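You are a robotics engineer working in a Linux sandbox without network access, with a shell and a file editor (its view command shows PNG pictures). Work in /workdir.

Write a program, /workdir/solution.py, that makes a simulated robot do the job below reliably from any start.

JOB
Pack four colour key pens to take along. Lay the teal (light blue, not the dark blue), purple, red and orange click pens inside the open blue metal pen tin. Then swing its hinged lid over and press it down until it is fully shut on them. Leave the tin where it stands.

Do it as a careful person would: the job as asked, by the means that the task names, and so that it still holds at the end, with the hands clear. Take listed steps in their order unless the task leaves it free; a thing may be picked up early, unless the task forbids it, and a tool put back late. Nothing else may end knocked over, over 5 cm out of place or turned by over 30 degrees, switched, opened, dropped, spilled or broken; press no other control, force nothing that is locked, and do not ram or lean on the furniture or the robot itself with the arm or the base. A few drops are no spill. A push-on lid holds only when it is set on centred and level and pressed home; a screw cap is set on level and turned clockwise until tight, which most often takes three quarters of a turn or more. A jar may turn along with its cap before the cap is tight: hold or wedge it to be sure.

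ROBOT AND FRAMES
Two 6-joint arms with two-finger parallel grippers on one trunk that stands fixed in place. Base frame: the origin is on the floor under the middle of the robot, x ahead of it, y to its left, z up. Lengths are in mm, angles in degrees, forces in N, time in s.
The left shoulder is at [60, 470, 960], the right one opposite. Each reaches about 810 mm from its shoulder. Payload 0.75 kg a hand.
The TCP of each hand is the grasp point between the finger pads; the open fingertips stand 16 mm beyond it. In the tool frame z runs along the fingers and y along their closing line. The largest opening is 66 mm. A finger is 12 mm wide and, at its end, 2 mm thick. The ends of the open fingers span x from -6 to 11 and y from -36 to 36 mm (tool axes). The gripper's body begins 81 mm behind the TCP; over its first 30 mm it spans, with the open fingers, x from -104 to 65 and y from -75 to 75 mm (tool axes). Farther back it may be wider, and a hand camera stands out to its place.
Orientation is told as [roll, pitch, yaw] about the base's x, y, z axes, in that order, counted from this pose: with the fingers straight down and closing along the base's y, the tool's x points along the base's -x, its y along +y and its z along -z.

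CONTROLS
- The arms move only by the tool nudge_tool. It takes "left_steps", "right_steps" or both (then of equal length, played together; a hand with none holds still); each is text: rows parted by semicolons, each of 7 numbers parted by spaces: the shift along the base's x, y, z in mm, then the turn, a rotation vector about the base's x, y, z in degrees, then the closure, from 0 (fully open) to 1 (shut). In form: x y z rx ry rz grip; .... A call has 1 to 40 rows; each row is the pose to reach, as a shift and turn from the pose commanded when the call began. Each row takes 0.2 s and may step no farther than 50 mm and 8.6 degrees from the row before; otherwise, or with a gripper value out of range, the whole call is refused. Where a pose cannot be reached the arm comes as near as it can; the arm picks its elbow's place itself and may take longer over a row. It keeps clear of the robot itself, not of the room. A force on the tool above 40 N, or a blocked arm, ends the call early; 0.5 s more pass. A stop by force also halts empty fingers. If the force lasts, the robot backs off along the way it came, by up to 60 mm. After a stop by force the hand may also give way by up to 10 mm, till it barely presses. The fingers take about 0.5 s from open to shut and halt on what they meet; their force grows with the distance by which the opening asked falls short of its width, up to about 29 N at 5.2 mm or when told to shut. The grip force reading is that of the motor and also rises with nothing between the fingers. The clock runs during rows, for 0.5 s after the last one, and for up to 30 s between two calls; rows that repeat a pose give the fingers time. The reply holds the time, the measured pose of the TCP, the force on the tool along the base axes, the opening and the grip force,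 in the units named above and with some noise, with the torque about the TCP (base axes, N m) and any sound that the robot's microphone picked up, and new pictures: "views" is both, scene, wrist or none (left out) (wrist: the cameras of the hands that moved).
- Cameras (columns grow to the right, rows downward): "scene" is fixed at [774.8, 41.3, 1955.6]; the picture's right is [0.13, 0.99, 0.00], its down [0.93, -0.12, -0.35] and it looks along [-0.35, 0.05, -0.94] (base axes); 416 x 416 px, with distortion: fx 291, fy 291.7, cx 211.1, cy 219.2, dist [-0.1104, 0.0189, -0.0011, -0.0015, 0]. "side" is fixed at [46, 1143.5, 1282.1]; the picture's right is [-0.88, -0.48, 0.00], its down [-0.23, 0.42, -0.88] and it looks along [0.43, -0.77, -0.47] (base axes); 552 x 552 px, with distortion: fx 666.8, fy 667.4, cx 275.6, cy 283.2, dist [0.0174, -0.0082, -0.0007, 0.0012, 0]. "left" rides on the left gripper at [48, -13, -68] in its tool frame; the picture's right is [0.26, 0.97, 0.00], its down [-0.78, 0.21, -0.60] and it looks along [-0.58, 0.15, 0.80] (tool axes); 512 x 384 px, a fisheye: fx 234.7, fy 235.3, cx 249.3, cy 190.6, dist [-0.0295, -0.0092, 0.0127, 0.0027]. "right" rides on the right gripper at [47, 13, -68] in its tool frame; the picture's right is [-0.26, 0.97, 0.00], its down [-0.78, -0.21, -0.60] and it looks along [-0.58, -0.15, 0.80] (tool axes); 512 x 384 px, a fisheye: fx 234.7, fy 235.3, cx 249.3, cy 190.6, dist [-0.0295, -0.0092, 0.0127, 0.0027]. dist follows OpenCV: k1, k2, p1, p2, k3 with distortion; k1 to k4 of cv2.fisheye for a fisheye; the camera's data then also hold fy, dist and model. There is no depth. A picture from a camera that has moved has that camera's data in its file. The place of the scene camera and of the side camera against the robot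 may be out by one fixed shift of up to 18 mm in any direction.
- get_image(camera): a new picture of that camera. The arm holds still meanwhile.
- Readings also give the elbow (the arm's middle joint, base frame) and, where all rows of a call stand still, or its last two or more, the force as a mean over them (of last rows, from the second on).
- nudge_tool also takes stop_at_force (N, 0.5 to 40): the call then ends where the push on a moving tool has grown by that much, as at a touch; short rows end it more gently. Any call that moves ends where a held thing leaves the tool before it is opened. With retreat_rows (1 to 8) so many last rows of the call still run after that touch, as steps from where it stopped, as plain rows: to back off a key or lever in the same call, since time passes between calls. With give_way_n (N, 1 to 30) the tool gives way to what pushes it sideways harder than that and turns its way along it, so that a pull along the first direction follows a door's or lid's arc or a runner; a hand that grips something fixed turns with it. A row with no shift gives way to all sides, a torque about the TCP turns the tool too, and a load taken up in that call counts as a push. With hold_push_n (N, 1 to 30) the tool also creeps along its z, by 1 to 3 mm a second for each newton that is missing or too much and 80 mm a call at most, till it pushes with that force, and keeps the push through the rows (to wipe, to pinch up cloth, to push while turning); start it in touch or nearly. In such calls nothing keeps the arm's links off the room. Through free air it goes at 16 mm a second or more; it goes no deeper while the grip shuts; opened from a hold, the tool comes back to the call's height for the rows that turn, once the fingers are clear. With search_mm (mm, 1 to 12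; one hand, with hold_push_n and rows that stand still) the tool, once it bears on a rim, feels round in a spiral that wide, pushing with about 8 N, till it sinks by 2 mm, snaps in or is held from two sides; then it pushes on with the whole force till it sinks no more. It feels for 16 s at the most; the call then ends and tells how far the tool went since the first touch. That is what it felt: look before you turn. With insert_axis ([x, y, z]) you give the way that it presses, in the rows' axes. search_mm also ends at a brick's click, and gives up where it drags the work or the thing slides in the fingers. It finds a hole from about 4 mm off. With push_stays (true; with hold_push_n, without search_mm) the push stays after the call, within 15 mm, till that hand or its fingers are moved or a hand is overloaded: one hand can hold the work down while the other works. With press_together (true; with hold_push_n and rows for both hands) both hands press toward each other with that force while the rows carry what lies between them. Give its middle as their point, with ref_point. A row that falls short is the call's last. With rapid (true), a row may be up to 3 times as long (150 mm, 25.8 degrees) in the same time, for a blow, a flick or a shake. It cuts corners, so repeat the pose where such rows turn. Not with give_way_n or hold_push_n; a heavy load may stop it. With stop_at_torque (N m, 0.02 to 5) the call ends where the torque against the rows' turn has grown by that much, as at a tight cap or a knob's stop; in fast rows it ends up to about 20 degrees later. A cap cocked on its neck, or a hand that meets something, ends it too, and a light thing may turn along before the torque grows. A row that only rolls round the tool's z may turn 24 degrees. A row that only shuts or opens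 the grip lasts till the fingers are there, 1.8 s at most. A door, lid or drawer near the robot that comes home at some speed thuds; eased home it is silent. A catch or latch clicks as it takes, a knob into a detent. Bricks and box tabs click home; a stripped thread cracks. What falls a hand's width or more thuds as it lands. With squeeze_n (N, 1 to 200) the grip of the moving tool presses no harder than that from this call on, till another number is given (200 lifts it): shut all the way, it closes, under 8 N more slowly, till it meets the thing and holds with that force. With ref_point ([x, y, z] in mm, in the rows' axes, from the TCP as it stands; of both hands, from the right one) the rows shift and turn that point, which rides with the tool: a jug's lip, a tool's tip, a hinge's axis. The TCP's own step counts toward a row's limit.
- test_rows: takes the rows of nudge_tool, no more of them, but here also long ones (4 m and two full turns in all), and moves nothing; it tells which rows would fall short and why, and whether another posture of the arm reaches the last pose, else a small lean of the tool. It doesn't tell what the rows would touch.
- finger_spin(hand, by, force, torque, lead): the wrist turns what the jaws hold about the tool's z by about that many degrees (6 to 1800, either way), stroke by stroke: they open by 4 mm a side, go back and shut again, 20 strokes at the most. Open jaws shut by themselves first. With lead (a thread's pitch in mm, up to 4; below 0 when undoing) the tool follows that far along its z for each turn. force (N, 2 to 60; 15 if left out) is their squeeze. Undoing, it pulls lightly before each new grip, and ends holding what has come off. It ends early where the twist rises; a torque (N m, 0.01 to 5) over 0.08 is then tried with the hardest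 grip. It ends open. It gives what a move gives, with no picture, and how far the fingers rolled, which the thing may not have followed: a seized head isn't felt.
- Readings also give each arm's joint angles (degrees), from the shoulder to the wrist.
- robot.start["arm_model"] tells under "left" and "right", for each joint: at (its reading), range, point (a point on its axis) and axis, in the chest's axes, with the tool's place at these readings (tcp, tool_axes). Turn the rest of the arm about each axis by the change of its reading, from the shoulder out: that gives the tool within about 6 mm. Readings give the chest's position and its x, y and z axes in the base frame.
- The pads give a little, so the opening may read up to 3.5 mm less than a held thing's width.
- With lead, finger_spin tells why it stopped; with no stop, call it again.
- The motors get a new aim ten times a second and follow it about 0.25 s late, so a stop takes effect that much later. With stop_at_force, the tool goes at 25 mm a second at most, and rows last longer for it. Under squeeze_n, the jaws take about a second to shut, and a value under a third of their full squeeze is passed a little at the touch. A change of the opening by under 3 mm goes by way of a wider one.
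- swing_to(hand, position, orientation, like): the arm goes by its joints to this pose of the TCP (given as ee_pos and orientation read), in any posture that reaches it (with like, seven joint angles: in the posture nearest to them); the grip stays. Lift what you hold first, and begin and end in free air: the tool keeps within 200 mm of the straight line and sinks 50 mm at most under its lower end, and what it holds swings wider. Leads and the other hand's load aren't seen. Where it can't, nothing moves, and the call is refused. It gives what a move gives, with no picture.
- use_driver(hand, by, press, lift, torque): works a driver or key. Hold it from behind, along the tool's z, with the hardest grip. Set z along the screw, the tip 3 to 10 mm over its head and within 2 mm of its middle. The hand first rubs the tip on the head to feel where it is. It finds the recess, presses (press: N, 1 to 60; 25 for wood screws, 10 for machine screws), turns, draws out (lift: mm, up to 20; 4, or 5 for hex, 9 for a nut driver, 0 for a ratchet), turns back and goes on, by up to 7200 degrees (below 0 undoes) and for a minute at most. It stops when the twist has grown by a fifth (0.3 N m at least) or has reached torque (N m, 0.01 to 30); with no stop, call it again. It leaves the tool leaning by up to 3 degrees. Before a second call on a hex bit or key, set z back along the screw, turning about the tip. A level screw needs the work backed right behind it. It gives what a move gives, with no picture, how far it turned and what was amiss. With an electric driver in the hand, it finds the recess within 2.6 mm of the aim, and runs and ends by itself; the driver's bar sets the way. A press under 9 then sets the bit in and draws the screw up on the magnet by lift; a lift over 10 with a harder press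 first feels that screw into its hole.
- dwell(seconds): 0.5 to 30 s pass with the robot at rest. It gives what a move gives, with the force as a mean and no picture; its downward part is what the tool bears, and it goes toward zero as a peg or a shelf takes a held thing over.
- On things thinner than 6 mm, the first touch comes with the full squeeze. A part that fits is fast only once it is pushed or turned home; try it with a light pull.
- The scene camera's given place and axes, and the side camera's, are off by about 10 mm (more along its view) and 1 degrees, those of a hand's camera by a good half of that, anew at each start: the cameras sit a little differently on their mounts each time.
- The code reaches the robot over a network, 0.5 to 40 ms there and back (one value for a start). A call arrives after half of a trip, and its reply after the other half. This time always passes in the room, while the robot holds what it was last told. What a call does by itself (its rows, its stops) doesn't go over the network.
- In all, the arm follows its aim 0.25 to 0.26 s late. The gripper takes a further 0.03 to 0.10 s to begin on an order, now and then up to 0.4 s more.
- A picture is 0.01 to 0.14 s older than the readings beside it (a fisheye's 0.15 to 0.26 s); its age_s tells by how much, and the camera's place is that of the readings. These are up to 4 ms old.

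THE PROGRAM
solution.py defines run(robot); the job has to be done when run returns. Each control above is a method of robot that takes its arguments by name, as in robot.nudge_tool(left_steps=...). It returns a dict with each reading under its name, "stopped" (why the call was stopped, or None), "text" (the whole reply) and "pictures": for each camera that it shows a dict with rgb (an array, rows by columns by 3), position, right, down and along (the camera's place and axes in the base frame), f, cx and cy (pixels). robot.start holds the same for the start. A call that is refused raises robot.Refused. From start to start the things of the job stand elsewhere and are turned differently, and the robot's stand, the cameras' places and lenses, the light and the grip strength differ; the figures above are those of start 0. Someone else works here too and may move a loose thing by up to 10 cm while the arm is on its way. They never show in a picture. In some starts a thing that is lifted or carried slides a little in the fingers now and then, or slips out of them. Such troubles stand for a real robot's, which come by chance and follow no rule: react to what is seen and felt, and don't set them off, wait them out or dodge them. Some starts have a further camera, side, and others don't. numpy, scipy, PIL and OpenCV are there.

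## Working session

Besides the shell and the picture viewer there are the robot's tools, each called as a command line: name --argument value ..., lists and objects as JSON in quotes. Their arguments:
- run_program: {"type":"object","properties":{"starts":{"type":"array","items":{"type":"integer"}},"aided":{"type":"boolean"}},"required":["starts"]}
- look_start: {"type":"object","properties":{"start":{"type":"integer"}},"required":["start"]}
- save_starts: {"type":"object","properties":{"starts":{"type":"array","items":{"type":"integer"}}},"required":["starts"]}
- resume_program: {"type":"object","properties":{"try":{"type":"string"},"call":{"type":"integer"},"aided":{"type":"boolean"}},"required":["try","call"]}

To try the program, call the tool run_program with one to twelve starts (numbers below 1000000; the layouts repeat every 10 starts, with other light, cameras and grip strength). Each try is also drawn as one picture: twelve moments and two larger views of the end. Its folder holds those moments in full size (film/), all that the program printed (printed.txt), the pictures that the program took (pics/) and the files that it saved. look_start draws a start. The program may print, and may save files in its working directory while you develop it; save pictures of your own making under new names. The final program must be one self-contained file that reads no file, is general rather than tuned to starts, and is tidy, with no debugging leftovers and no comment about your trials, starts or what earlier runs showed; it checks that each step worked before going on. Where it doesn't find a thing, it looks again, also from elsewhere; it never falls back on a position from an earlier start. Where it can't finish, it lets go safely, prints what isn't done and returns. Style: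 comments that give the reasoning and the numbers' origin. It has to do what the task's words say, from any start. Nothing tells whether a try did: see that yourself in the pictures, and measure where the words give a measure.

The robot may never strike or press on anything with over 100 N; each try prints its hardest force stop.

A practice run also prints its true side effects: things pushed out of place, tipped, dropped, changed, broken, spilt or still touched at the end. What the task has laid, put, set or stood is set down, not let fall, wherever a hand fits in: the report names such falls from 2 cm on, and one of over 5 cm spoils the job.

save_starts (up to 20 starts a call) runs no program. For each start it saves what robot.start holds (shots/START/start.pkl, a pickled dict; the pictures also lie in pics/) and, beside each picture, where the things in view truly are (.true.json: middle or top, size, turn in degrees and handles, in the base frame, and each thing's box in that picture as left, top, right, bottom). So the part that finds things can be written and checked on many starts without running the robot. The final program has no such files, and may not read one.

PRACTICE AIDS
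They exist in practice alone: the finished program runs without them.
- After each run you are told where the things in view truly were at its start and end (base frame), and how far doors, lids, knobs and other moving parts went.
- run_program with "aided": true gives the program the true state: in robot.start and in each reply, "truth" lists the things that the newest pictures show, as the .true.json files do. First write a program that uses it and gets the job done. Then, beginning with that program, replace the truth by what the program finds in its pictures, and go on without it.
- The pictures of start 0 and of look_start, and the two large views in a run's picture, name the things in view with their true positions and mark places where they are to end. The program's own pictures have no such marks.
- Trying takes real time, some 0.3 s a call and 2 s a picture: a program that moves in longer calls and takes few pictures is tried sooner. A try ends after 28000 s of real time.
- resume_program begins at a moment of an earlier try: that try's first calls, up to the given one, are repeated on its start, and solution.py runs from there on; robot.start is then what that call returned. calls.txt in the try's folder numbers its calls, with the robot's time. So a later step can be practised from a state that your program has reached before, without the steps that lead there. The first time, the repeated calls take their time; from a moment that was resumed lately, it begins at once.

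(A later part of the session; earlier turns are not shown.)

```bash
cd /workdir; cat > summ.py <<'E'
import json,pickle,glob,numpy as np
for s in range(20):
    d=pickle.load(open(f'shots/{s}/start.pkl','rb'))
    t=json.load(open(f'shots/{s}/pics/000_scene.true.json'))['things']
    print('==',s,'L',d['left_ee_pos'],d['left_orientation'],'R',d['right_ee_pos'],d['right_orientation'],'chest',d['chest position'],list(d['pictures']))
    for c in d['pictures']:
        p=d['pictures'][c]
        print('    cam',c,p['rgb'].shape,p['position'],p['along'],p['f'],p['dist'])
    if s<10:
      for x in t:
        if 'clip' in x['name']: continue
        print('   ',{k:v for k,v in x.items() if k not in('box','moves','tilt')})
E
python3 summ.py
```

```text
== 0 L [292.3, 367.4, 1062.5] [0.2, 0.3, -0.1] R [395.6, -470.3, 1036.5] [-0.1, 0.5, 0.2] chest [0.0, -0.0, 959.9] ['scene', 'right', 'left', 'side']
    cam scene (416, 416, 3) [ 774.8   41.3 1955.6] [-0.3478  0.0459 -0.9364] 291.0 [-0.1104  0.0189 -0.0011 -0.0015  0.    ]
    cam right (384, 512, 3) [ 350.1 -458.4 1103.9] [ 0.57   -0.1529 -0.8073] 234.7 [-0.0295 -0.0092  0.0127  0.0027]
    cam left (384, 512, 3) [ 244.3  354.6 1130.1] [ 0.5731  0.154  -0.8048] 234.7 [-0.0295 -0.0092  0.0127  0.0027]
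    cam side (552, 552, 3) [  46.  1143.5 1282.1] [ 0.4259 -0.7702 -0.4747] 666.8 [ 0.0174 -0.0082 -0.0007  0.0012  0.    ]
    {'name': 'teal click pen', 'centre': [316.0, 693.0, 765.0], 'size': [134.0, 10.0, 10.0], 'yaw': -134.0, 'foot_top_z': [760.0, 770.0]}
    {'name': 'pen tin', 'top': [559.0, 503.0, 764.0], 'size': [180.0, 65.0], 'yaw': 58.0}
    {'name': 'purple click pen', 'centre': [713.0, 506.0, 765.0], 'size': [134.0, 10.0, 10.0], 'yaw': -112.0, 'foot_top_z': [760.0, 770.0]}
    {'name': 'orange click pen', 'centre': [632.0, 328.0, 765.0], 'size': [134.0, 10.0, 10.0], 'yaw': -32.0, 'foot_top_z': [760.0, 770.0]}
    {'name': 'red click pen', 'centre': [422.0, 556.0, 765.0], 'size': [134.0, 10.0, 10.0], 'yaw': 166.0, 'foot_top_z': [760.0, 770.0]}
    {'name': 'pen tin lid', 'centre': [511.0, 533.0, 821.0], 'handles': [[498.0, 541.0, 854.0]], 'axis': [-0.53, -0.85, 0.0], 'pivot': [526.0, 524.0, 785.0], 'now': 115.0, 'shut_open': [0.0, 115.0]}
    {'name': 'pen tin', 'centre': [559.0, 503.0, 772.0], 'size': [190.0, 75.0, 24.0], 'yaw': 58.0, 'foot_top_z': [760.0, 784.0]}
== 1 L [286.9, -35.3, 966.5] [0.8, 0.4, -0.1] R [327.8, -475.1, 1079.5] [0.1, 0.5, -0.2] chest [-0.1, -0.0, 959.9] ['scene', 'right', 'left', 'side']
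    cam scene (416, 416, 3) [ 673.5 -296.5 1754.6] [-0.2906 -0.0983 -0.9518] 355.8 [-0.1104  0.0189 -0.0011 -0.0015  0.    ]
    cam right (384, 512, 3) [ 281.9 -462.2 1147.1] [ 0.5681 -0.1515 -0.8089] 234.7 [-0.0295 -0.0092  0.0127  0.0027]
    cam left (384, 512, 3) [ 239.5  -49.4 1034.3] [ 0.5705  0.1648 -0.8046] 234.7 [-0.0295 -0.0092  0.0127  0.0027]
    cam side (552, 552, 3) [-401.5 -889.3 1098.8] [ 0.879   0.4332 -0.1991] 482.2 [ 0.0174 -0.0082 -0.0007  0.0012  0.    ]
    {'name': 'teal click pen', 'centre': [695.0, -461.0, 765.0], 'size': [134.0, 10.0, 10.0], 'yaw': -62.0, 'foot_top_z': [760.0, 770.0]}
    {'name': 'pen tin', 'top': [506.0, -575.0, 764.0], 'size': [180.0, 65.0], 'yaw': 144.0}
    {'name': 'purple click pen', 'centre': [439.0, -823.0, 765.0], 'size': [134.0, 10.0, 10.0], 'yaw': -167.0, 'foot_top_z': [760.0, 770.0]}
    {'name': 'orange click pen', 'centre': [362.0, -612.0, 765.0], 'size': [134.0, 10.0, 10.0], 'yaw': 2.0, 'foot_top_z': [760.0, 770.0]}
    {'name': 'red click pen', 'centre': [578.0, -400.0, 765.0], 'size': [134.0, 10.0, 10.0], 'yaw': 67.0, 'foot_top_z': [760.0, 770.0]}
    {'name': 'pen tin lid', 'centre': [472.0, -620.0, 821.0], 'handles': [[464.0, -632.0, 854.0]], 'axis': [0.8, -0.59, 0.0], 'pivot': [483.0, -606.0, 785.0], 'now': 115.0, 'shut_open': [0.0, 115.0]}
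    {'name': 'pen tin', 'centre': [506.0, -575.0, 772.0], 'size': [190.0, 75.0, 24.0], 'yaw': 144.0, 'foot_top_z': [760.0, 784.0]}
== 2 L [286.0, -40.8, 967.1] [0.8, 0.5, -0.2] R [311.7, -328.4, 1078.8] [-0.3, 0.4, 0.1] chest [0.1, -0.1, 959.9] ['scene', 'right', 'left', 'side']
    cam scene (416, 416, 3) [ 568.1 -381.6 1845.7] [-0.0961 -0.1083 -0.9895] 437.8 [-0.1104  0.0189 -0.0011 -0.0015  0.    ]
    cam right (384, 512, 3) [ 263.9 -315.8 1146.3] [ 0.5707 -0.1574 -0.806 ] 234.7 [-0.0295 -0.0092  0.0127  0.0027]
    cam left (384, 512, 3) [ 239.3  -54.  1034.7] [ 0.5705  0.1615 -0.8052] 234.7 [-0.0295 -0.0092  0.0127  0.0027]
    cam side (552, 552, 3) [1196.9 -195.5 1243.9] [-0.8653 -0.2276 -0.4465] 519.0 [ 0.0174 -0.0082 -0.0007  0.0012  0.    ]
    {'name': 'teal click pen', 'centre': [598.0, -463.0, 765.0], 'size': [134.0, 10.0, 10.0], 'yaw': 113.0, 'foot_top_z': [760.0, 770.0]}
    {'name': 'pen tin', 'top': [422.0, -527.0, 764.0], 'size': [180.0, 65.0], 'yaw': 22.0}
    {'name': 'purple click pen', 'centre': [343.0, -862.0, 765.0], 'size': [134.0, 10.0, 10.0], 'yaw': 19.0, 'foot_top_z': [760.0, 770.0]}
    {'name': 'orange click pen', 'centre': [340.0, -710.0, 765.0], 'size': [134.0, 10.0, 10.0], 'yaw': -47.0, 'foot_top_z': [760.0, 770.0]}
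    {'name': 'red click pen', 'centre': [718.0, -377.0, 765.0], 'size': [134.0, 10.0, 10.0], 'yaw': -174.0, 'foot_top_z': [760.0, 770.0]}
    {'name': 'pen tin lid', 'centre': [401.0, -475.0, 821.0], 'handles': [[395.0, -461.0, 854.0]], 'axis': [-0.92, -0.38, 0.0], 'pivot': [407.0, -491.0, 785.0], 'now': 115.0, 'shut_open': [0.0, 115.0]}
    {'name': 'pen tin', 'centre': [422.0, -527.0, 772.0], 'size': [190.0, 75.0, 24.0], 'yaw': 22.0, 'foot_top_z': [760.0, 784.0]}
== 3 L [339.3, 469.0, 1018.8] [-0.1, 0.5, -0.1] R [287.7, 31.2, 968.3] [-0.7, 0.3, 0.1] chest [0.0, 0.1, 960.1] ['scene', 'right', 'left', 'side']
    cam scene (416, 416, 3) [ 689.1  581.  1787.6] [-0.2554 -0.0602 -0.965 ] 303.7 [-0.1104  0.0189 -0.0011 -0.0015  0.    ]
    cam right (384, 512, 3) [ 241.3   44.9 1035.3] [ 0.571  -0.162  -0.8048] 234.7 [-0.0295 -0.0092  0.0127  0.0027]
    cam left (384, 512, 3) [ 292.1  456.  1086.9] [ 0.5688  0.1509 -0.8085] 234.7 [-0.0295 -0.0092  0.0127  0.0027]
    cam side (552, 552, 3) [1167.5  562.1 1297.4] [-0.8318 -0.055  -0.5523] 439.4 [ 0.0174 -0.0082 -0.0007  0.0012  0.    ]
    {'name': 'teal click pen', 'centre': [301.0, 931.0, 765.0], 'size': [134.0, 10.0, 10.0], 'yaw': 138.0, 'foot_top_z': [760.0, 770.0]}
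    {'name': 'pen tin', 'top': [477.0, 540.0, 764.0], 'size': [180.0, 65.0], 'yaw': 46.0}
    {'name': 'purple click pen', 'centre': [701.0, 586.0, 765.0], 'size': [134.0, 10.0, 10.0], 'yaw': 54.0, 'foot_top_z': [760.0, 770.0]}
    {'name': 'orange click pen', 'centre': [619.0, 416.0, 765.0], 'size': [134.0, 10.0, 10.0], 'yaw': 11.0, 'foot_top_z': [760.0, 770.0]}
    {'name': 'red click pen', 'centre': [436.0, 815.0, 765.0], 'size': [134.0, 10.0, 10.0], 'yaw': -11.0, 'foot_top_z': [760.0, 770.0]}
    {'name': 'pen tin lid', 'centre': [437.0, 580.0, 821.0], 'handles': [[426.0, 590.0, 854.0]], 'axis': [-0.7, -0.71, 0.0], 'pivot': [449.0, 567.0, 785.0], 'now': 115.0, 'shut_open': [0.0, 115.0]}
    {'name': 'pen tin', 'centre': [477.0, 540.0, 772.0], 'size': [190.0, 75.0, 24.0], 'yaw': 46.0, 'foot_top_z': [760.0, 784.0]}
    {'name': 'lime green click pen', 'centre': [592.0, 686.0, 765.0], 'size': [134.0, 10.0, 10.0], 'yaw': -34.0, 'foot_top_z': [760.0, 770.0]}
    {'name': 'blue click pen', 'centre': [599.0, 698.0, 765.0], 'size': [134.0, 10.0, 10.0], 'yaw': -37.0, 'foot_top_z': [758.0, 772.0]}
== 4 L [286.1, -48.2, 969.8] [0.3, 0.1, -0.1] R [330.9, -413.5, 1079.0] [-0.1, 0.4, -0.2] chest [0.0, -0.0, 960.0] ['scene', 'right', 'left', 'side']
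    cam scene (416, 416, 3) [ 273.3 -419.  1847.6] [ 0.1684 -0.0973 -0.9809] 458.8 [-0.1104  0.0189 -0.0011 -0.0015  0.    ]
    cam right (384, 512, 3) [ 285.  -401.1 1146.6] [ 0.5705 -0.1554 -0.8065] 234.7 [-0.0295 -0.0092  0.0127  0.0027]
    cam left (384, 512, 3) [ 238.3  -61.1 1037.3] [ 0.5755  0.1582 -0.8024] 234.7 [-0.0295 -0.0092  0.0127  0.0027]
    cam side (552, 552, 3) [ -630.2 -1046.9  1446.4] [ 0.7945  0.4235 -0.4352] 673.0 [ 0.0174 -0.0082 -0.0007  0.0012  0.    ]
    {'name': 'teal click pen', 'centre': [699.0, -451.0, 765.0], 'size': [134.0, 10.0, 10.0], 'yaw': -117.0, 'foot_top_z': [760.0, 770.0]}
    {'name': 'pen tin', 'top': [421.0, -562.0, 764.0], 'size': [180.0, 65.0], 'yaw': 126.0}
    {'name': 'purple click pen', 'centre': [415.0, -861.0, 765.0], 'size': [134.0, 10.0, 10.0], 'yaw': -172.0, 'foot_top_z': [760.0, 770.0]}
    {'name': 'orange click pen', 'centre': [236.0, -674.0, 765.0], 'size': [134.0, 10.0, 10.0], 'yaw': 20.0, 'foot_top_z': [760.0, 770.0]}
    {'name': 'red click pen', 'centre': [614.0, -584.0, 765.0], 'size': [134.0, 10.0, 10.0], 'yaw': 19.0, 'foot_top_z': [760.0, 770.0]}
    {'name': 'pen tin lid', 'centre': [375.0, -595.0, 821.0], 'handles': [[364.0, -604.0, 854.0]], 'axis': [0.59, -0.81, 0.0], 'pivot': [390.0, -585.0, 785.0], 'now': 115.0, 'shut_open': [0.0, 115.0]}
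    {'name': 'pen tin', 'centre': [421.0, -562.0, 772.0], 'size': [190.0, 75.0, 24.0], 'yaw': 126.0, 'foot_top_z': [760.0, 784.0]}
    {'name': 'orange pen button', 'centre': [176.0, -696.0, 765.0], 'axis': [0.94, 0.34, 0.0], 'now': -0.0, 'shut_open': [0.0, 8.0]}
== 5 L [286.3, 384.8, 1097.1] [0.2, 0.4, -0.1] R [289.6, 2.1, 967.5] [-0.8, 0.3, 0.1] chest [-0.0, -0.2, 959.9] ['scene', 'right', 'left', 'side']
    cam scene (416, 416, 3) [ 540.   451.2 1790.9] [-0.0651 -0.0165 -0.9977] 486.3 [-0.1104  0.0189 -0.0011 -0.0015  0.    ]
    cam right (384, 512, 3) [ 242.9   16.3 1034.7] [ 0.5744 -0.1629 -0.8022] 234.7 [-0.0295 -0.0092  0.0127  0.0027]
    cam left (384, 512, 3) [ 239.6  371.5 1164.1] [ 0.5722  0.1554 -0.8053] 234.7 [-0.0295 -0.0092  0.0127  0.0027]
    cam side (552, 552, 3) [ 674.4 -387.7 1237.4] [-0.3036  0.8811 -0.3625] 525.8 [ 0.0174 -0.0082 -0.0007  0.0012  0.    ]
    {'name': 'teal click pen', 'centre': [483.0, 588.0, 765.0], 'size': [134.0, 10.0, 10.0], 'yaw': 38.0, 'foot_top_z': [760.0, 770.0]}
    {'name': 'pen tin', 'top': [526.0, 457.0, 764.0], 'size': [180.0, 65.0], 'yaw': -131.0}
    {'name': 'purple click pen', 'centre': [719.0, 480.0, 765.0], 'size': [134.0, 10.0, 10.0], 'yaw': -155.0, 'foot_top_z': [760.0, 770.0]}
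    {'name': 'orange click pen', 'centre': [618.0, 368.0, 765.0], 'size': [134.0, 10.0, 10.0], 'yaw': 153.0, 'foot_top_z': [760.0, 770.0]}
    {'name': 'red click pen', 'centre': [491.0, 735.0, 765.0], 'size': [134.0, 10.0, 10.0], 'yaw': -142.0, 'foot_top_z': [760.0, 770.0]}
    {'name': 'pen tin lid', 'centre': [569.0, 420.0, 821.0], 'handles': [[580.0, 411.0, 854.0]], 'axis': [0.65, 0.76, 0.0], 'pivot': [555.0, 432.0, 785.0], 'now': 115.0, 'shut_open': [0.0, 115.0]}
    {'name': 'pen tin', 'centre': [526.0, 457.0, 772.0], 'size': [190.0, 75.0, 24.0], 'yaw': -131.0, 'foot_top_z': [760.0, 784.0]}
== 6 L [286.9, -46.9, 970.0] [0.4, 0.1, 0.0] R [301.6, -349.9, 1031.8] [-0.1, 0.4, 0.1] chest [-0.0, -0.1, 959.9] ['scene', 'right', 'left', 'side']
    cam scene (416, 416, 3) [ 611.2 -697.5 1725.2] [-0.1249  0.2369 -0.9635] 487.8 [-0.1104  0.0189 -0.0011 -0.0015  0.    ]
    cam right (384, 512, 3) [ 255.4 -338.4 1099. ] [ 0.5725 -0.1521 -0.8057] 234.7 [-0.0295 -0.0092  0.0127  0.0027]
    cam left (384, 512, 3) [ 238.8  -59.7 1037.5] [ 0.5767  0.158  -0.8015] 234.7 [-0.0295 -0.0092  0.0127  0.0027]
    cam side (552, 552, 3) [1199.1 -502.3 1184.8] [-0.9054  0.0467 -0.4219] 520.4 [ 0.0174 -0.0082 -0.0007  0.0012  0.    ]
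    {'name': 'teal click pen', 'centre': [732.0, -457.0, 765.0], 'size': [134.0, 10.0, 10.0], 'yaw': -39.0, 'foot_top_z': [760.0, 770.0]}
    {'name': 'pen tin', 'top': [510.0, -539.0, 764.0], 'size': [180.0, 65.0], 'yaw': 172.0}
    {'name': 'purple click pen', 'centre': [368.0, -779.0, 765.0], 'size': [134.0, 10.0, 10.0], 'yaw': 153.0, 'foot_top_z': [760.0, 770.0]}
    {'name': 'orange click pen', 'centre': [374.0, -647.0, 765.0], 'size': [134.0, 10.0, 10.0], 'yaw': -90.0, 'foot_top_z': [760.0, 770.0]}
    {'name': 'red click pen', 'centre': [635.0, -331.0, 765.0], 'size': [134.0, 10.0, 10.0], 'yaw': 149.0, 'foot_top_z': [760.0, 770.0]}
    {'name': 'pen tin lid', 'centre': [503.0, -595.0, 821.0], 'handles': [[501.0, -610.0, 854.0]], 'axis': [0.99, -0.13, 0.0], 'pivot': [505.0, -578.0, 785.0], 'now': 115.0, 'shut_open': [0.0, 115.0]}
    {'name': 'pen tin', 'centre': [510.0, -539.0, 772.0], 'size': [190.0, 75.0, 24.0], 'yaw': 172.0, 'foot_top_z': [760.0, 784.0]}
== 7 L [295.6, 370.5, 1049.4] [0.2, 0.4, 0.0] R [353.6, 0.5, 967.1] [-0.8, 0.5, 0.2] chest [0.0, -0.0, 959.9] ['scene', 'right', 'left', 'side']
    cam scene (416, 416, 3) [ 306.5  690.9 1774. ] [ 0.189  -0.1915 -0.9631] 452.1 [-0.1104  0.0189 -0.0011 -0.0015  0.    ]
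    cam right (384, 512, 3) [ 312.6   12.4 1027.7] [ 0.5717 -0.1622 -0.8043] 234.7 [-0.0295 -0.0092  0.0127  0.0027]
    cam left (384, 512, 3) [ 248.2  357.3 1117. ] [ 0.5723  0.1559 -0.8051] 234.7 [-0.0295 -0.0092  0.0127  0.0027]
    cam side (552, 552, 3) [1124.8  118.4 1271.8] [-0.8184  0.2872 -0.4977] 464.5 [ 0.0174 -0.0082 -0.0007  0.0012  0.    ]
    {'name': 'teal click pen', 'centre': [421.0, 812.0, 765.0], 'size': [134.0, 10.0, 10.0], 'yaw': -177.0, 'foot_top_z': [760.0, 770.0]}
    {'name': 'pen tin', 'top': [496.0, 526.0, 764.0], 'size': [180.0, 65.0], 'yaw': 139.0}
    {'name': 'purple click pen', 'centre': [713.0, 579.0, 765.0], 'size': [134.0, 10.0, 10.0], 'yaw': -16.0, 'foot_top_z': [760.0, 770.0]}
    {'name': 'orange click pen', 'centre': [672.0, 365.0, 765.0], 'size': [134.0, 10.0, 10.0], 'yaw': -154.0, 'foot_top_z': [760.0, 770.0]}
    {'name': 'red click pen', 'centre': [278.0, 657.0, 765.0], 'size': [134.0, 10.0, 10.0], 'yaw': -25.0, 'foot_top_z': [760.0, 770.0]}
    {'name': 'pen tin lid', 'centre': [459.0, 484.0, 821.0], 'handles': [[450.0, 473.0, 854.0]], 'axis': [0.76, -0.65, 0.0], 'pivot': [471.0, 497.0, 785.0], 'now': 115.0, 'shut_open': [0.0, 115.0]}
    {'name': 'pen tin', 'centre': [496.0, 526.0, 772.0], 'size': [190.0, 75.0, 24.0], 'yaw': 139.0, 'foot_top_z': [760.0, 784.0]}
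== 8 L [292.0, 351.8, 1052.5] [0.3, 0.4, 0.0] R [353.5, 2.7, 966.7] [-0.8, 0.5, 0.2] chest [0.0, 0.1, 959.9] ['scene', 'right', 'left', 'side']
    cam scene (416, 416, 3) [ 574.1  659.7 1727.4] [-0.1515 -0.2389 -0.9591] 439.3 [-0.1104  0.0189 -0.0011 -0.0015  0.    ]
    cam right (384, 512, 3) [ 307.    15.  1033.7] [ 0.5718 -0.1631 -0.804 ] 234.7 [-0.0295 -0.0092  0.0127  0.0027]
    cam left (384, 512, 3) [ 244.7  339.3 1120. ] [ 0.5719  0.1557 -0.8054] 234.7 [-0.0295 -0.0092  0.0127  0.0027]
    cam side (552, 552, 3) [ 800.3 1086.8 1222.6] [-0.4664 -0.7684 -0.4382] 524.0 [ 0.0174 -0.0082 -0.0007  0.0012  0.    ]
    {'name': 'teal click pen', 'centre': [395.0, 751.0, 765.0], 'size': [134.0, 10.0, 10.0], 'yaw': 126.0, 'foot_top_z': [760.0, 770.0]}
    {'name': 'pen tin', 'top': [462.0, 544.0, 764.0], 'size': [180.0, 65.0], 'yaw': -138.0}
    {'name': 'purple click pen', 'centre': [695.0, 463.0, 765.0], 'size': [134.0, 10.0, 10.0], 'yaw': -30.0, 'foot_top_z': [760.0, 770.0]}
    {'name': 'orange click pen', 'centre': [680.0, 364.0, 765.0], 'size': [134.0, 10.0, 10.0], 'yaw': 104.0, 'foot_top_z': [760.0, 770.0]}
    {'name': 'red click pen', 'centre': [289.0, 717.0, 765.0], 'size': [134.0, 10.0, 10.0], 'yaw': 120.0, 'foot_top_z': [760.0, 770.0]}
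    {'name': 'pen tin lid', 'centre': [499.0, 502.0, 821.0], 'handles': [[508.0, 491.0, 854.0]], 'axis': [0.75, 0.66, 0.0], 'pivot': [487.0, 515.0, 785.0], 'now': 115.0, 'shut_open': [0.0, 115.0]}
    {'name': 'pen tin', 'centre': [462.0, 544.0, 772.0], 'size': [190.0, 75.0, 24.0], 'yaw': -138.0, 'foot_top_z': [760.0, 784.0]}
    {'name': 'red pen button', 'centre': [321.0, 661.0, 765.0], 'axis': [-0.5, 0.87, 0.0], 'now': -0.0, 'shut_open': [0.0, 8.0]}
== 9 L [288.2, -24.0, 967.1] [0.8, 0.4, -0.2] R [302.7, -423.5, 1017.2] [-0.2, 0.3, 0.1] chest [0.0, 0.2, 959.9] ['scene', 'right', 'left', 'side']
    cam scene (416, 416, 3) [ 405.  -774.1 1781.1] [ 0.0666  0.1827 -0.9809] 422.3 [-0.1104  0.0189 -0.0011 -0.0015  0.    ]
    cam right (384, 512, 3) [ 254.5 -409.8 1084.2] [ 0.5709 -0.1535 -0.8066] 234.7 [-0.0295 -0.0092  0.0127  0.0027]
    cam left (384, 512, 3) [ 242.   -37.8 1034.5] [ 0.5702  0.1628 -0.8053] 234.7 [-0.0295 -0.0092  0.0127  0.0027]
    cam side (552, 552, 3) [ 703.9  242.8 1300.1] [-0.3933 -0.8098 -0.4355] 473.5 [ 0.0174 -0.0082 -0.0007  0.0012  0.    ]
    {'name': 'teal click pen', 'centre': [709.0, -536.0, 765.0], 'size': [134.0, 10.0, 10.0], 'yaw': -157.0, 'foot_top_z': [760.0, 770.0]}
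    {'name': 'pen tin', 'top': [495.0, -636.0, 764.0], 'size': [180.0, 65.0], 'yaw': 45.0}
    {'name': 'purple click pen', 'centre': [315.0, -774.0, 765.0], 'size': [134.0, 10.0, 10.0], 'yaw': 43.0, 'foot_top_z': [760.0, 770.0]}
    {'name': 'orange click pen', 'centre': [369.0, -862.0, 765.0], 'size': [134.0, 10.0, 10.0], 'yaw': 26.0, 'foot_top_z': [760.0, 770.0]}
    {'name': 'red click pen', 'centre': [503.0, -496.0, 765.0], 'size': [134.0, 10.0, 10.0], 'yaw': 53.0, 'foot_top_z': [760.0, 770.0]}
    {'name': 'pen tin lid', 'centre': [455.0, -597.0, 821.0], 'handles': [[445.0, -586.0, 854.0]], 'axis': [-0.71, -0.71, 0.0], 'pivot': [468.0, -609.0, 785.0], 'now': 115.0, 'shut_open': [0.0, 115.0]}
    {'name': 'pen tin', 'centre': [495.0, -636.0, 772.0], 'size': [190.0, 75.0, 24.0], 'yaw': 45.0, 'foot_top_z': [760.0, 784.0]}
== 10 L [341.4, 379.8, 1015.2] [0.2, 0.4, -0.1] R [353.0, 15.2, 963.4] [-1.0, 0.6, 0.1] chest [0.0, -0.0, 960.0] ['scene', 'right', 'left', 'side']
    cam scene (416, 416, 3) [ 346.1  318.5 1756.8] [ 0.0607  0.1423 -0.988 ] 437.0 [-0.1104  0.0189 -0.0011 -0.0015  0.    ]
    cam right (384, 512, 3) [ 305.    27.9 1030.6] [ 0.5689 -0.166  -0.8055] 234.7 [-0.0295 -0.0092  0.0127  0.0027]
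    cam left (384, 512, 3) [ 294.7  367.6 1082.8] [ 0.5709  0.1546 -0.8062] 234.7 [-0.0295 -0.0092  0.0127  0.0027]
    cam side (552, 552, 3) [ 905.4 1002.  1271.9] [-0.5662 -0.6414 -0.5178] 607.5 [ 0.0174 -0.0082 -0.0007  0.0012  0.    ]
== 11 L [285.9, -41.3, 966.8] [0.8, 0.4, -0.1] R [365.7, -421.6, 1033.2] [0.0, 0.5, 0.1] chest [0.1, -0.0, 959.8] ['scene', 'right', 'left', 'side']
    cam scene (416, 416, 3) [ 378.5 -553.5 1822.1] [ 0.1552  0.0124 -0.9878] 473.5 [-0.1104  0.0189 -0.0011 -0.0015  0.    ]
    cam right (384, 512, 3) [ 317.5 -409.1 1100.7] [ 0.5702 -0.1534 -0.8071] 234.7 [-0.0295 -0.0092  0.0127  0.0027]
    cam left (384, 512, 3) [ 239.7  -54.5 1034.4] [ 0.5718  0.1625 -0.8041] 234.7 [-0.0295 -0.0092  0.0127  0.0027]
    cam side (552, 552, 3) [  703.1 -1210.1  1268. ] [-0.245   0.8054 -0.5397] 636.6 [ 0.0174 -0.0082 -0.0007  0.0012  0.    ]
== 12 L [288.3, -21.1, 967.4] [0.8, 0.5, -0.2] R [274.6, -361.2, 1100.7] [-0.3, 0.4, 0.1] chest [0.1, -0.0, 960.0] ['scene', 'right', 'left', 'side']
    cam scene (416, 416, 3) [ 556.6 -222.  1827.4] [-0.1768 -0.2007 -0.9636] 474.4 [-0.1104  0.0189 -0.0011 -0.0015  0.    ]
    cam right (384, 512, 3) [ 228.1 -347.8 1167.9] [ 0.5734 -0.156  -0.8043] 234.7 [-0.0295 -0.0092  0.0127  0.0027]
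    cam left (384, 512, 3) [ 240.6  -34.7 1035.1] [ 0.5716  0.1616 -0.8045] 234.7 [-0.0295 -0.0092  0.0127  0.0027]
    cam side (552, 552, 3) [1535.7  -23.  1199.7] [-0.9165 -0.3012 -0.2632] 687.0 [ 0.0174 -0.0082 -0.0007  0.0012  0.    ]
== 13 L [317.5, 382.4, 1001.3] [0.1, 0.4, -0.1] R [353.7, 2.9, 967.7] [-0.7, 0.4, 0.1] chest [0.1, 0.0, 960.0] ['scene', 'right', 'left', 'side']
    cam scene (416, 416, 3) [ 379.6  706.5 1865.9] [ 0.0529 -0.0997 -0.9936] 382.5 [-0.1104  0.0189 -0.0011 -0.0015  0.    ]
    cam right (384, 512, 3) [ 308.    15.2 1035.1] [ 0.5713 -0.1623 -0.8046] 234.7 [-0.0295 -0.0092  0.0127  0.0027]
    cam left (384, 512, 3) [ 269.6  370.  1068.9] [ 0.5723  0.1526 -0.8057] 234.7 [-0.0295 -0.0092  0.0127  0.0027]
    cam side (552, 552, 3) [1215.7  273.2 1189.6] [-0.912   0.1553 -0.3796] 445.4 [ 0.0174 -0.0082 -0.0007  0.0012  0.    ]
== 14 L [286.4, -42.1, 967.1] [0.8, 0.3, -0.1] R [342.1, -357.2, 1019.4] [-0.1, 0.3, -0.2] chest [-0.1, 0.1, 959.9] ['scene', 'right', 'left', 'side']
    cam scene (416, 416, 3) [ 324.4 -804.7 1788.9] [ 0.0578  0.2615 -0.9635] 391.7 [-0.1104  0.0189 -0.0011 -0.0015  0.    ]
    cam right (384, 512, 3) [ 293.7 -344.6 1086.8] [ 0.5724 -0.1563 -0.805 ] 234.7 [-0.0295 -0.0092  0.0127  0.0027]
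    cam left (384, 512, 3) [ 239.6  -55.7 1034.7] [ 0.5734  0.1627 -0.803 ] 234.7 [-0.0295 -0.0092  0.0127  0.0027]
    cam side (552, 552, 3) [  501.4 -1341.1  1172.5] [-0.0741  0.9102 -0.4075] 627.9 [ 0.0174 -0.0082 -0.0007  0.0012  0.    ]
== 15 L [315.9, 483.1, 1022.7] [0.0, 0.5, 0.1] R [286.4, 47.4, 969.8] [-0.4, 0.1, 0.1] chest [0.0, -0.1, 960.0] ['scene', 'right', 'left', 'side']
    cam scene (416, 416, 3) [ 682.3  270.3 1743. ] [-0.242   0.0815 -0.9669] 375.6 [-0.1104  0.0189 -0.0011 -0.0015  0.    ]
    cam right (384, 512, 3) [ 239.3   61.6 1036.8] [ 0.5756 -0.1565 -0.8027] 234.7 [-0.0295 -0.0092  0.0127  0.0027]
    cam left (384, 512, 3) [ 269.3  469.7 1090.5] [ 0.5682  0.1557 -0.8081] 234.7 [-0.0295 -0.0092  0.0127  0.0027]
    cam side (552, 552, 3) [1247.5  572.3 1096.6] [-0.9498 -0.1268 -0.2861] 567.4 [ 0.0174 -0.0082 -0.0007  0.0012  0.    ]
== 16 L [287.0, -47.5, 970.5] [0.3, 0.0, 0.0] R [260.2, -368.5, 997.9] [0.1, 0.2, 0.0] chest [0.1, -0.1, 960.1] ['scene', 'right', 'left', 'side']
    cam scene (416, 416, 3) [ 296.7 -452.5 1797.6] [ 0.1898 -0.0659 -0.9796] 487.6 [-0.1104  0.0189 -0.0011 -0.0015  0.    ]
    cam right (384, 512, 3) [ 213.3 -355.2 1065.4] [ 0.5755 -0.1521 -0.8035] 234.7 [-0.0295 -0.0092  0.0127  0.0027]
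    cam left (384, 512, 3) [ 239.4  -61.  1037.9] [ 0.5771  0.1565 -0.8016] 234.7 [-0.0295 -0.0092  0.0127  0.0027]
    cam side (552, 552, 3) [  656.3 -1213.9  1170.3] [-0.1957  0.8919 -0.4077] 643.1 [ 0.0174 -0.0082 -0.0007  0.0012  0.    ]
== 17 L [365.4, 439.4, 1097.7] [0.1, 0.5, -0.1] R [288.9, 17.0, 990.4] [-0.9, 0.4, 0.1] chest [0.3, -0.1, 959.8] ['scene', 'right', 'left', 'side']
    cam scene (416, 416, 3) [ 473.9  443.  1802.7] [ 0.0099  0.0724 -0.9973] 393.9 [-0.1104  0.0189 -0.0011 -0.0015  0.    ]
    cam right (384, 512, 3) [ 240.5   31.2 1057.4] [ 0.571  -0.1639 -0.8045] 234.7 [-0.0295 -0.0092  0.0127  0.0027]
    cam left (384, 512, 3) [ 319.2  426.5 1165.5] [ 0.5688  0.1545 -0.8079] 234.7 [-0.0295 -0.0092  0.0127  0.0027]
    cam side (552, 552, 3) [1145.7  741.8 1224.1] [-0.8375 -0.2679 -0.4763] 519.3 [ 0.0174 -0.0082 -0.0007  0.0012  0.    ]
== 18 L [331.3, 472.9, 1045.9] [0.0, 0.6, 0.1] R [353.3, 10.1, 966.4] [-0.8, 0.5, 0.1] chest [-0.1, 0.3, 960.0] ['scene', 'right', 'left', 'side']
    cam scene (416, 416, 3) [ 525.   438.6 1774.3] [-0.0724  0.0328 -0.9968] 472.7 [-0.1104  0.0189 -0.0011 -0.0015  0.    ]
    cam right (384, 512, 3) [ 306.9   22.  1033.7] [ 0.5693 -0.164  -0.8056] 234.7 [-0.0295 -0.0092  0.0127  0.0027]
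    cam left (384, 512, 3) [ 283.9  460.5 1113.5] [ 0.5683  0.1527 -0.8085] 234.7 [-0.0295 -0.0092  0.0127  0.0027]
    cam side (552, 552, 3) [ 665.  -300.8 1277.9] [-0.2881  0.8538 -0.4337] 574.5 [ 0.0174 -0.0082 -0.0007  0.0012  0.    ]
== 19 L [288.2, -26.4, 967.5] [0.8, 0.4, -0.1] R [368.8, -414.7, 1045.2] [-0.2, 0.5, 0.1] chest [-0.2, -0.2, 960.1] ['scene', 'right', 'left', 'side']
    cam scene (416, 416, 3) [ 566.1 -418.  1797.2] [-0.1794 -0.0166 -0.9836] 302.7 [-0.1104  0.0189 -0.0011 -0.0015  0.    ]
    cam right (384, 512, 3) [ 320.6 -402.6 1112.6] [ 0.5704 -0.1524 -0.8071] 234.7 [-0.0295 -0.0092  0.0127  0.0027]
    cam left (384, 512, 3) [ 241.6  -39.3 1035.2] [ 0.5714  0.1648 -0.804 ] 234.7 [-0.0295 -0.0092  0.0127  0.0027]
    cam side (552, 552, 3) [1189.  -509.9 1151.4] [-0.9305  0.031  -0.3649] 461.1 [ 0.0174 -0.0082 -0.0007  0.0012  0.    ]
```

```bash
cd /workdir; mkdir -p v; cat > mont.py <<'E'
import pickle,numpy as np,cv2,sys
def tile(ims,cols):
    h=max(i.shape[0] for i in ims);w=max(i.shape[1] for i in ims)
    rows=(len(ims)+cols-1)//cols
    o=np.zeros((rows*h,cols*w,3),np.uint8)
    for k,i in enumerate(ims):
        o[k//cols*h:k//cols*h+i.shape[0],k%cols*w:k%cols*w+i.shape[1]]=i
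    return o
if __name__=='__main__':
  for cam in ['scene','left','right','side']:
    ims=[]
    for s in range(10):
        d=pickle.load(open(f'shots/{s}/start.pkl','rb'))
        im=d['pictures'][cam]['rgb'][:,:,::-1].copy()
        cv2.putText(im,str(s),(5,20),0,0.7,(0,255,255),2)
        ims.append(im)
    cv2.imwrite(f'v/all_{cam}.png',tile(ims,4))
E
python3 mont.py
```

```text
(no output)
```

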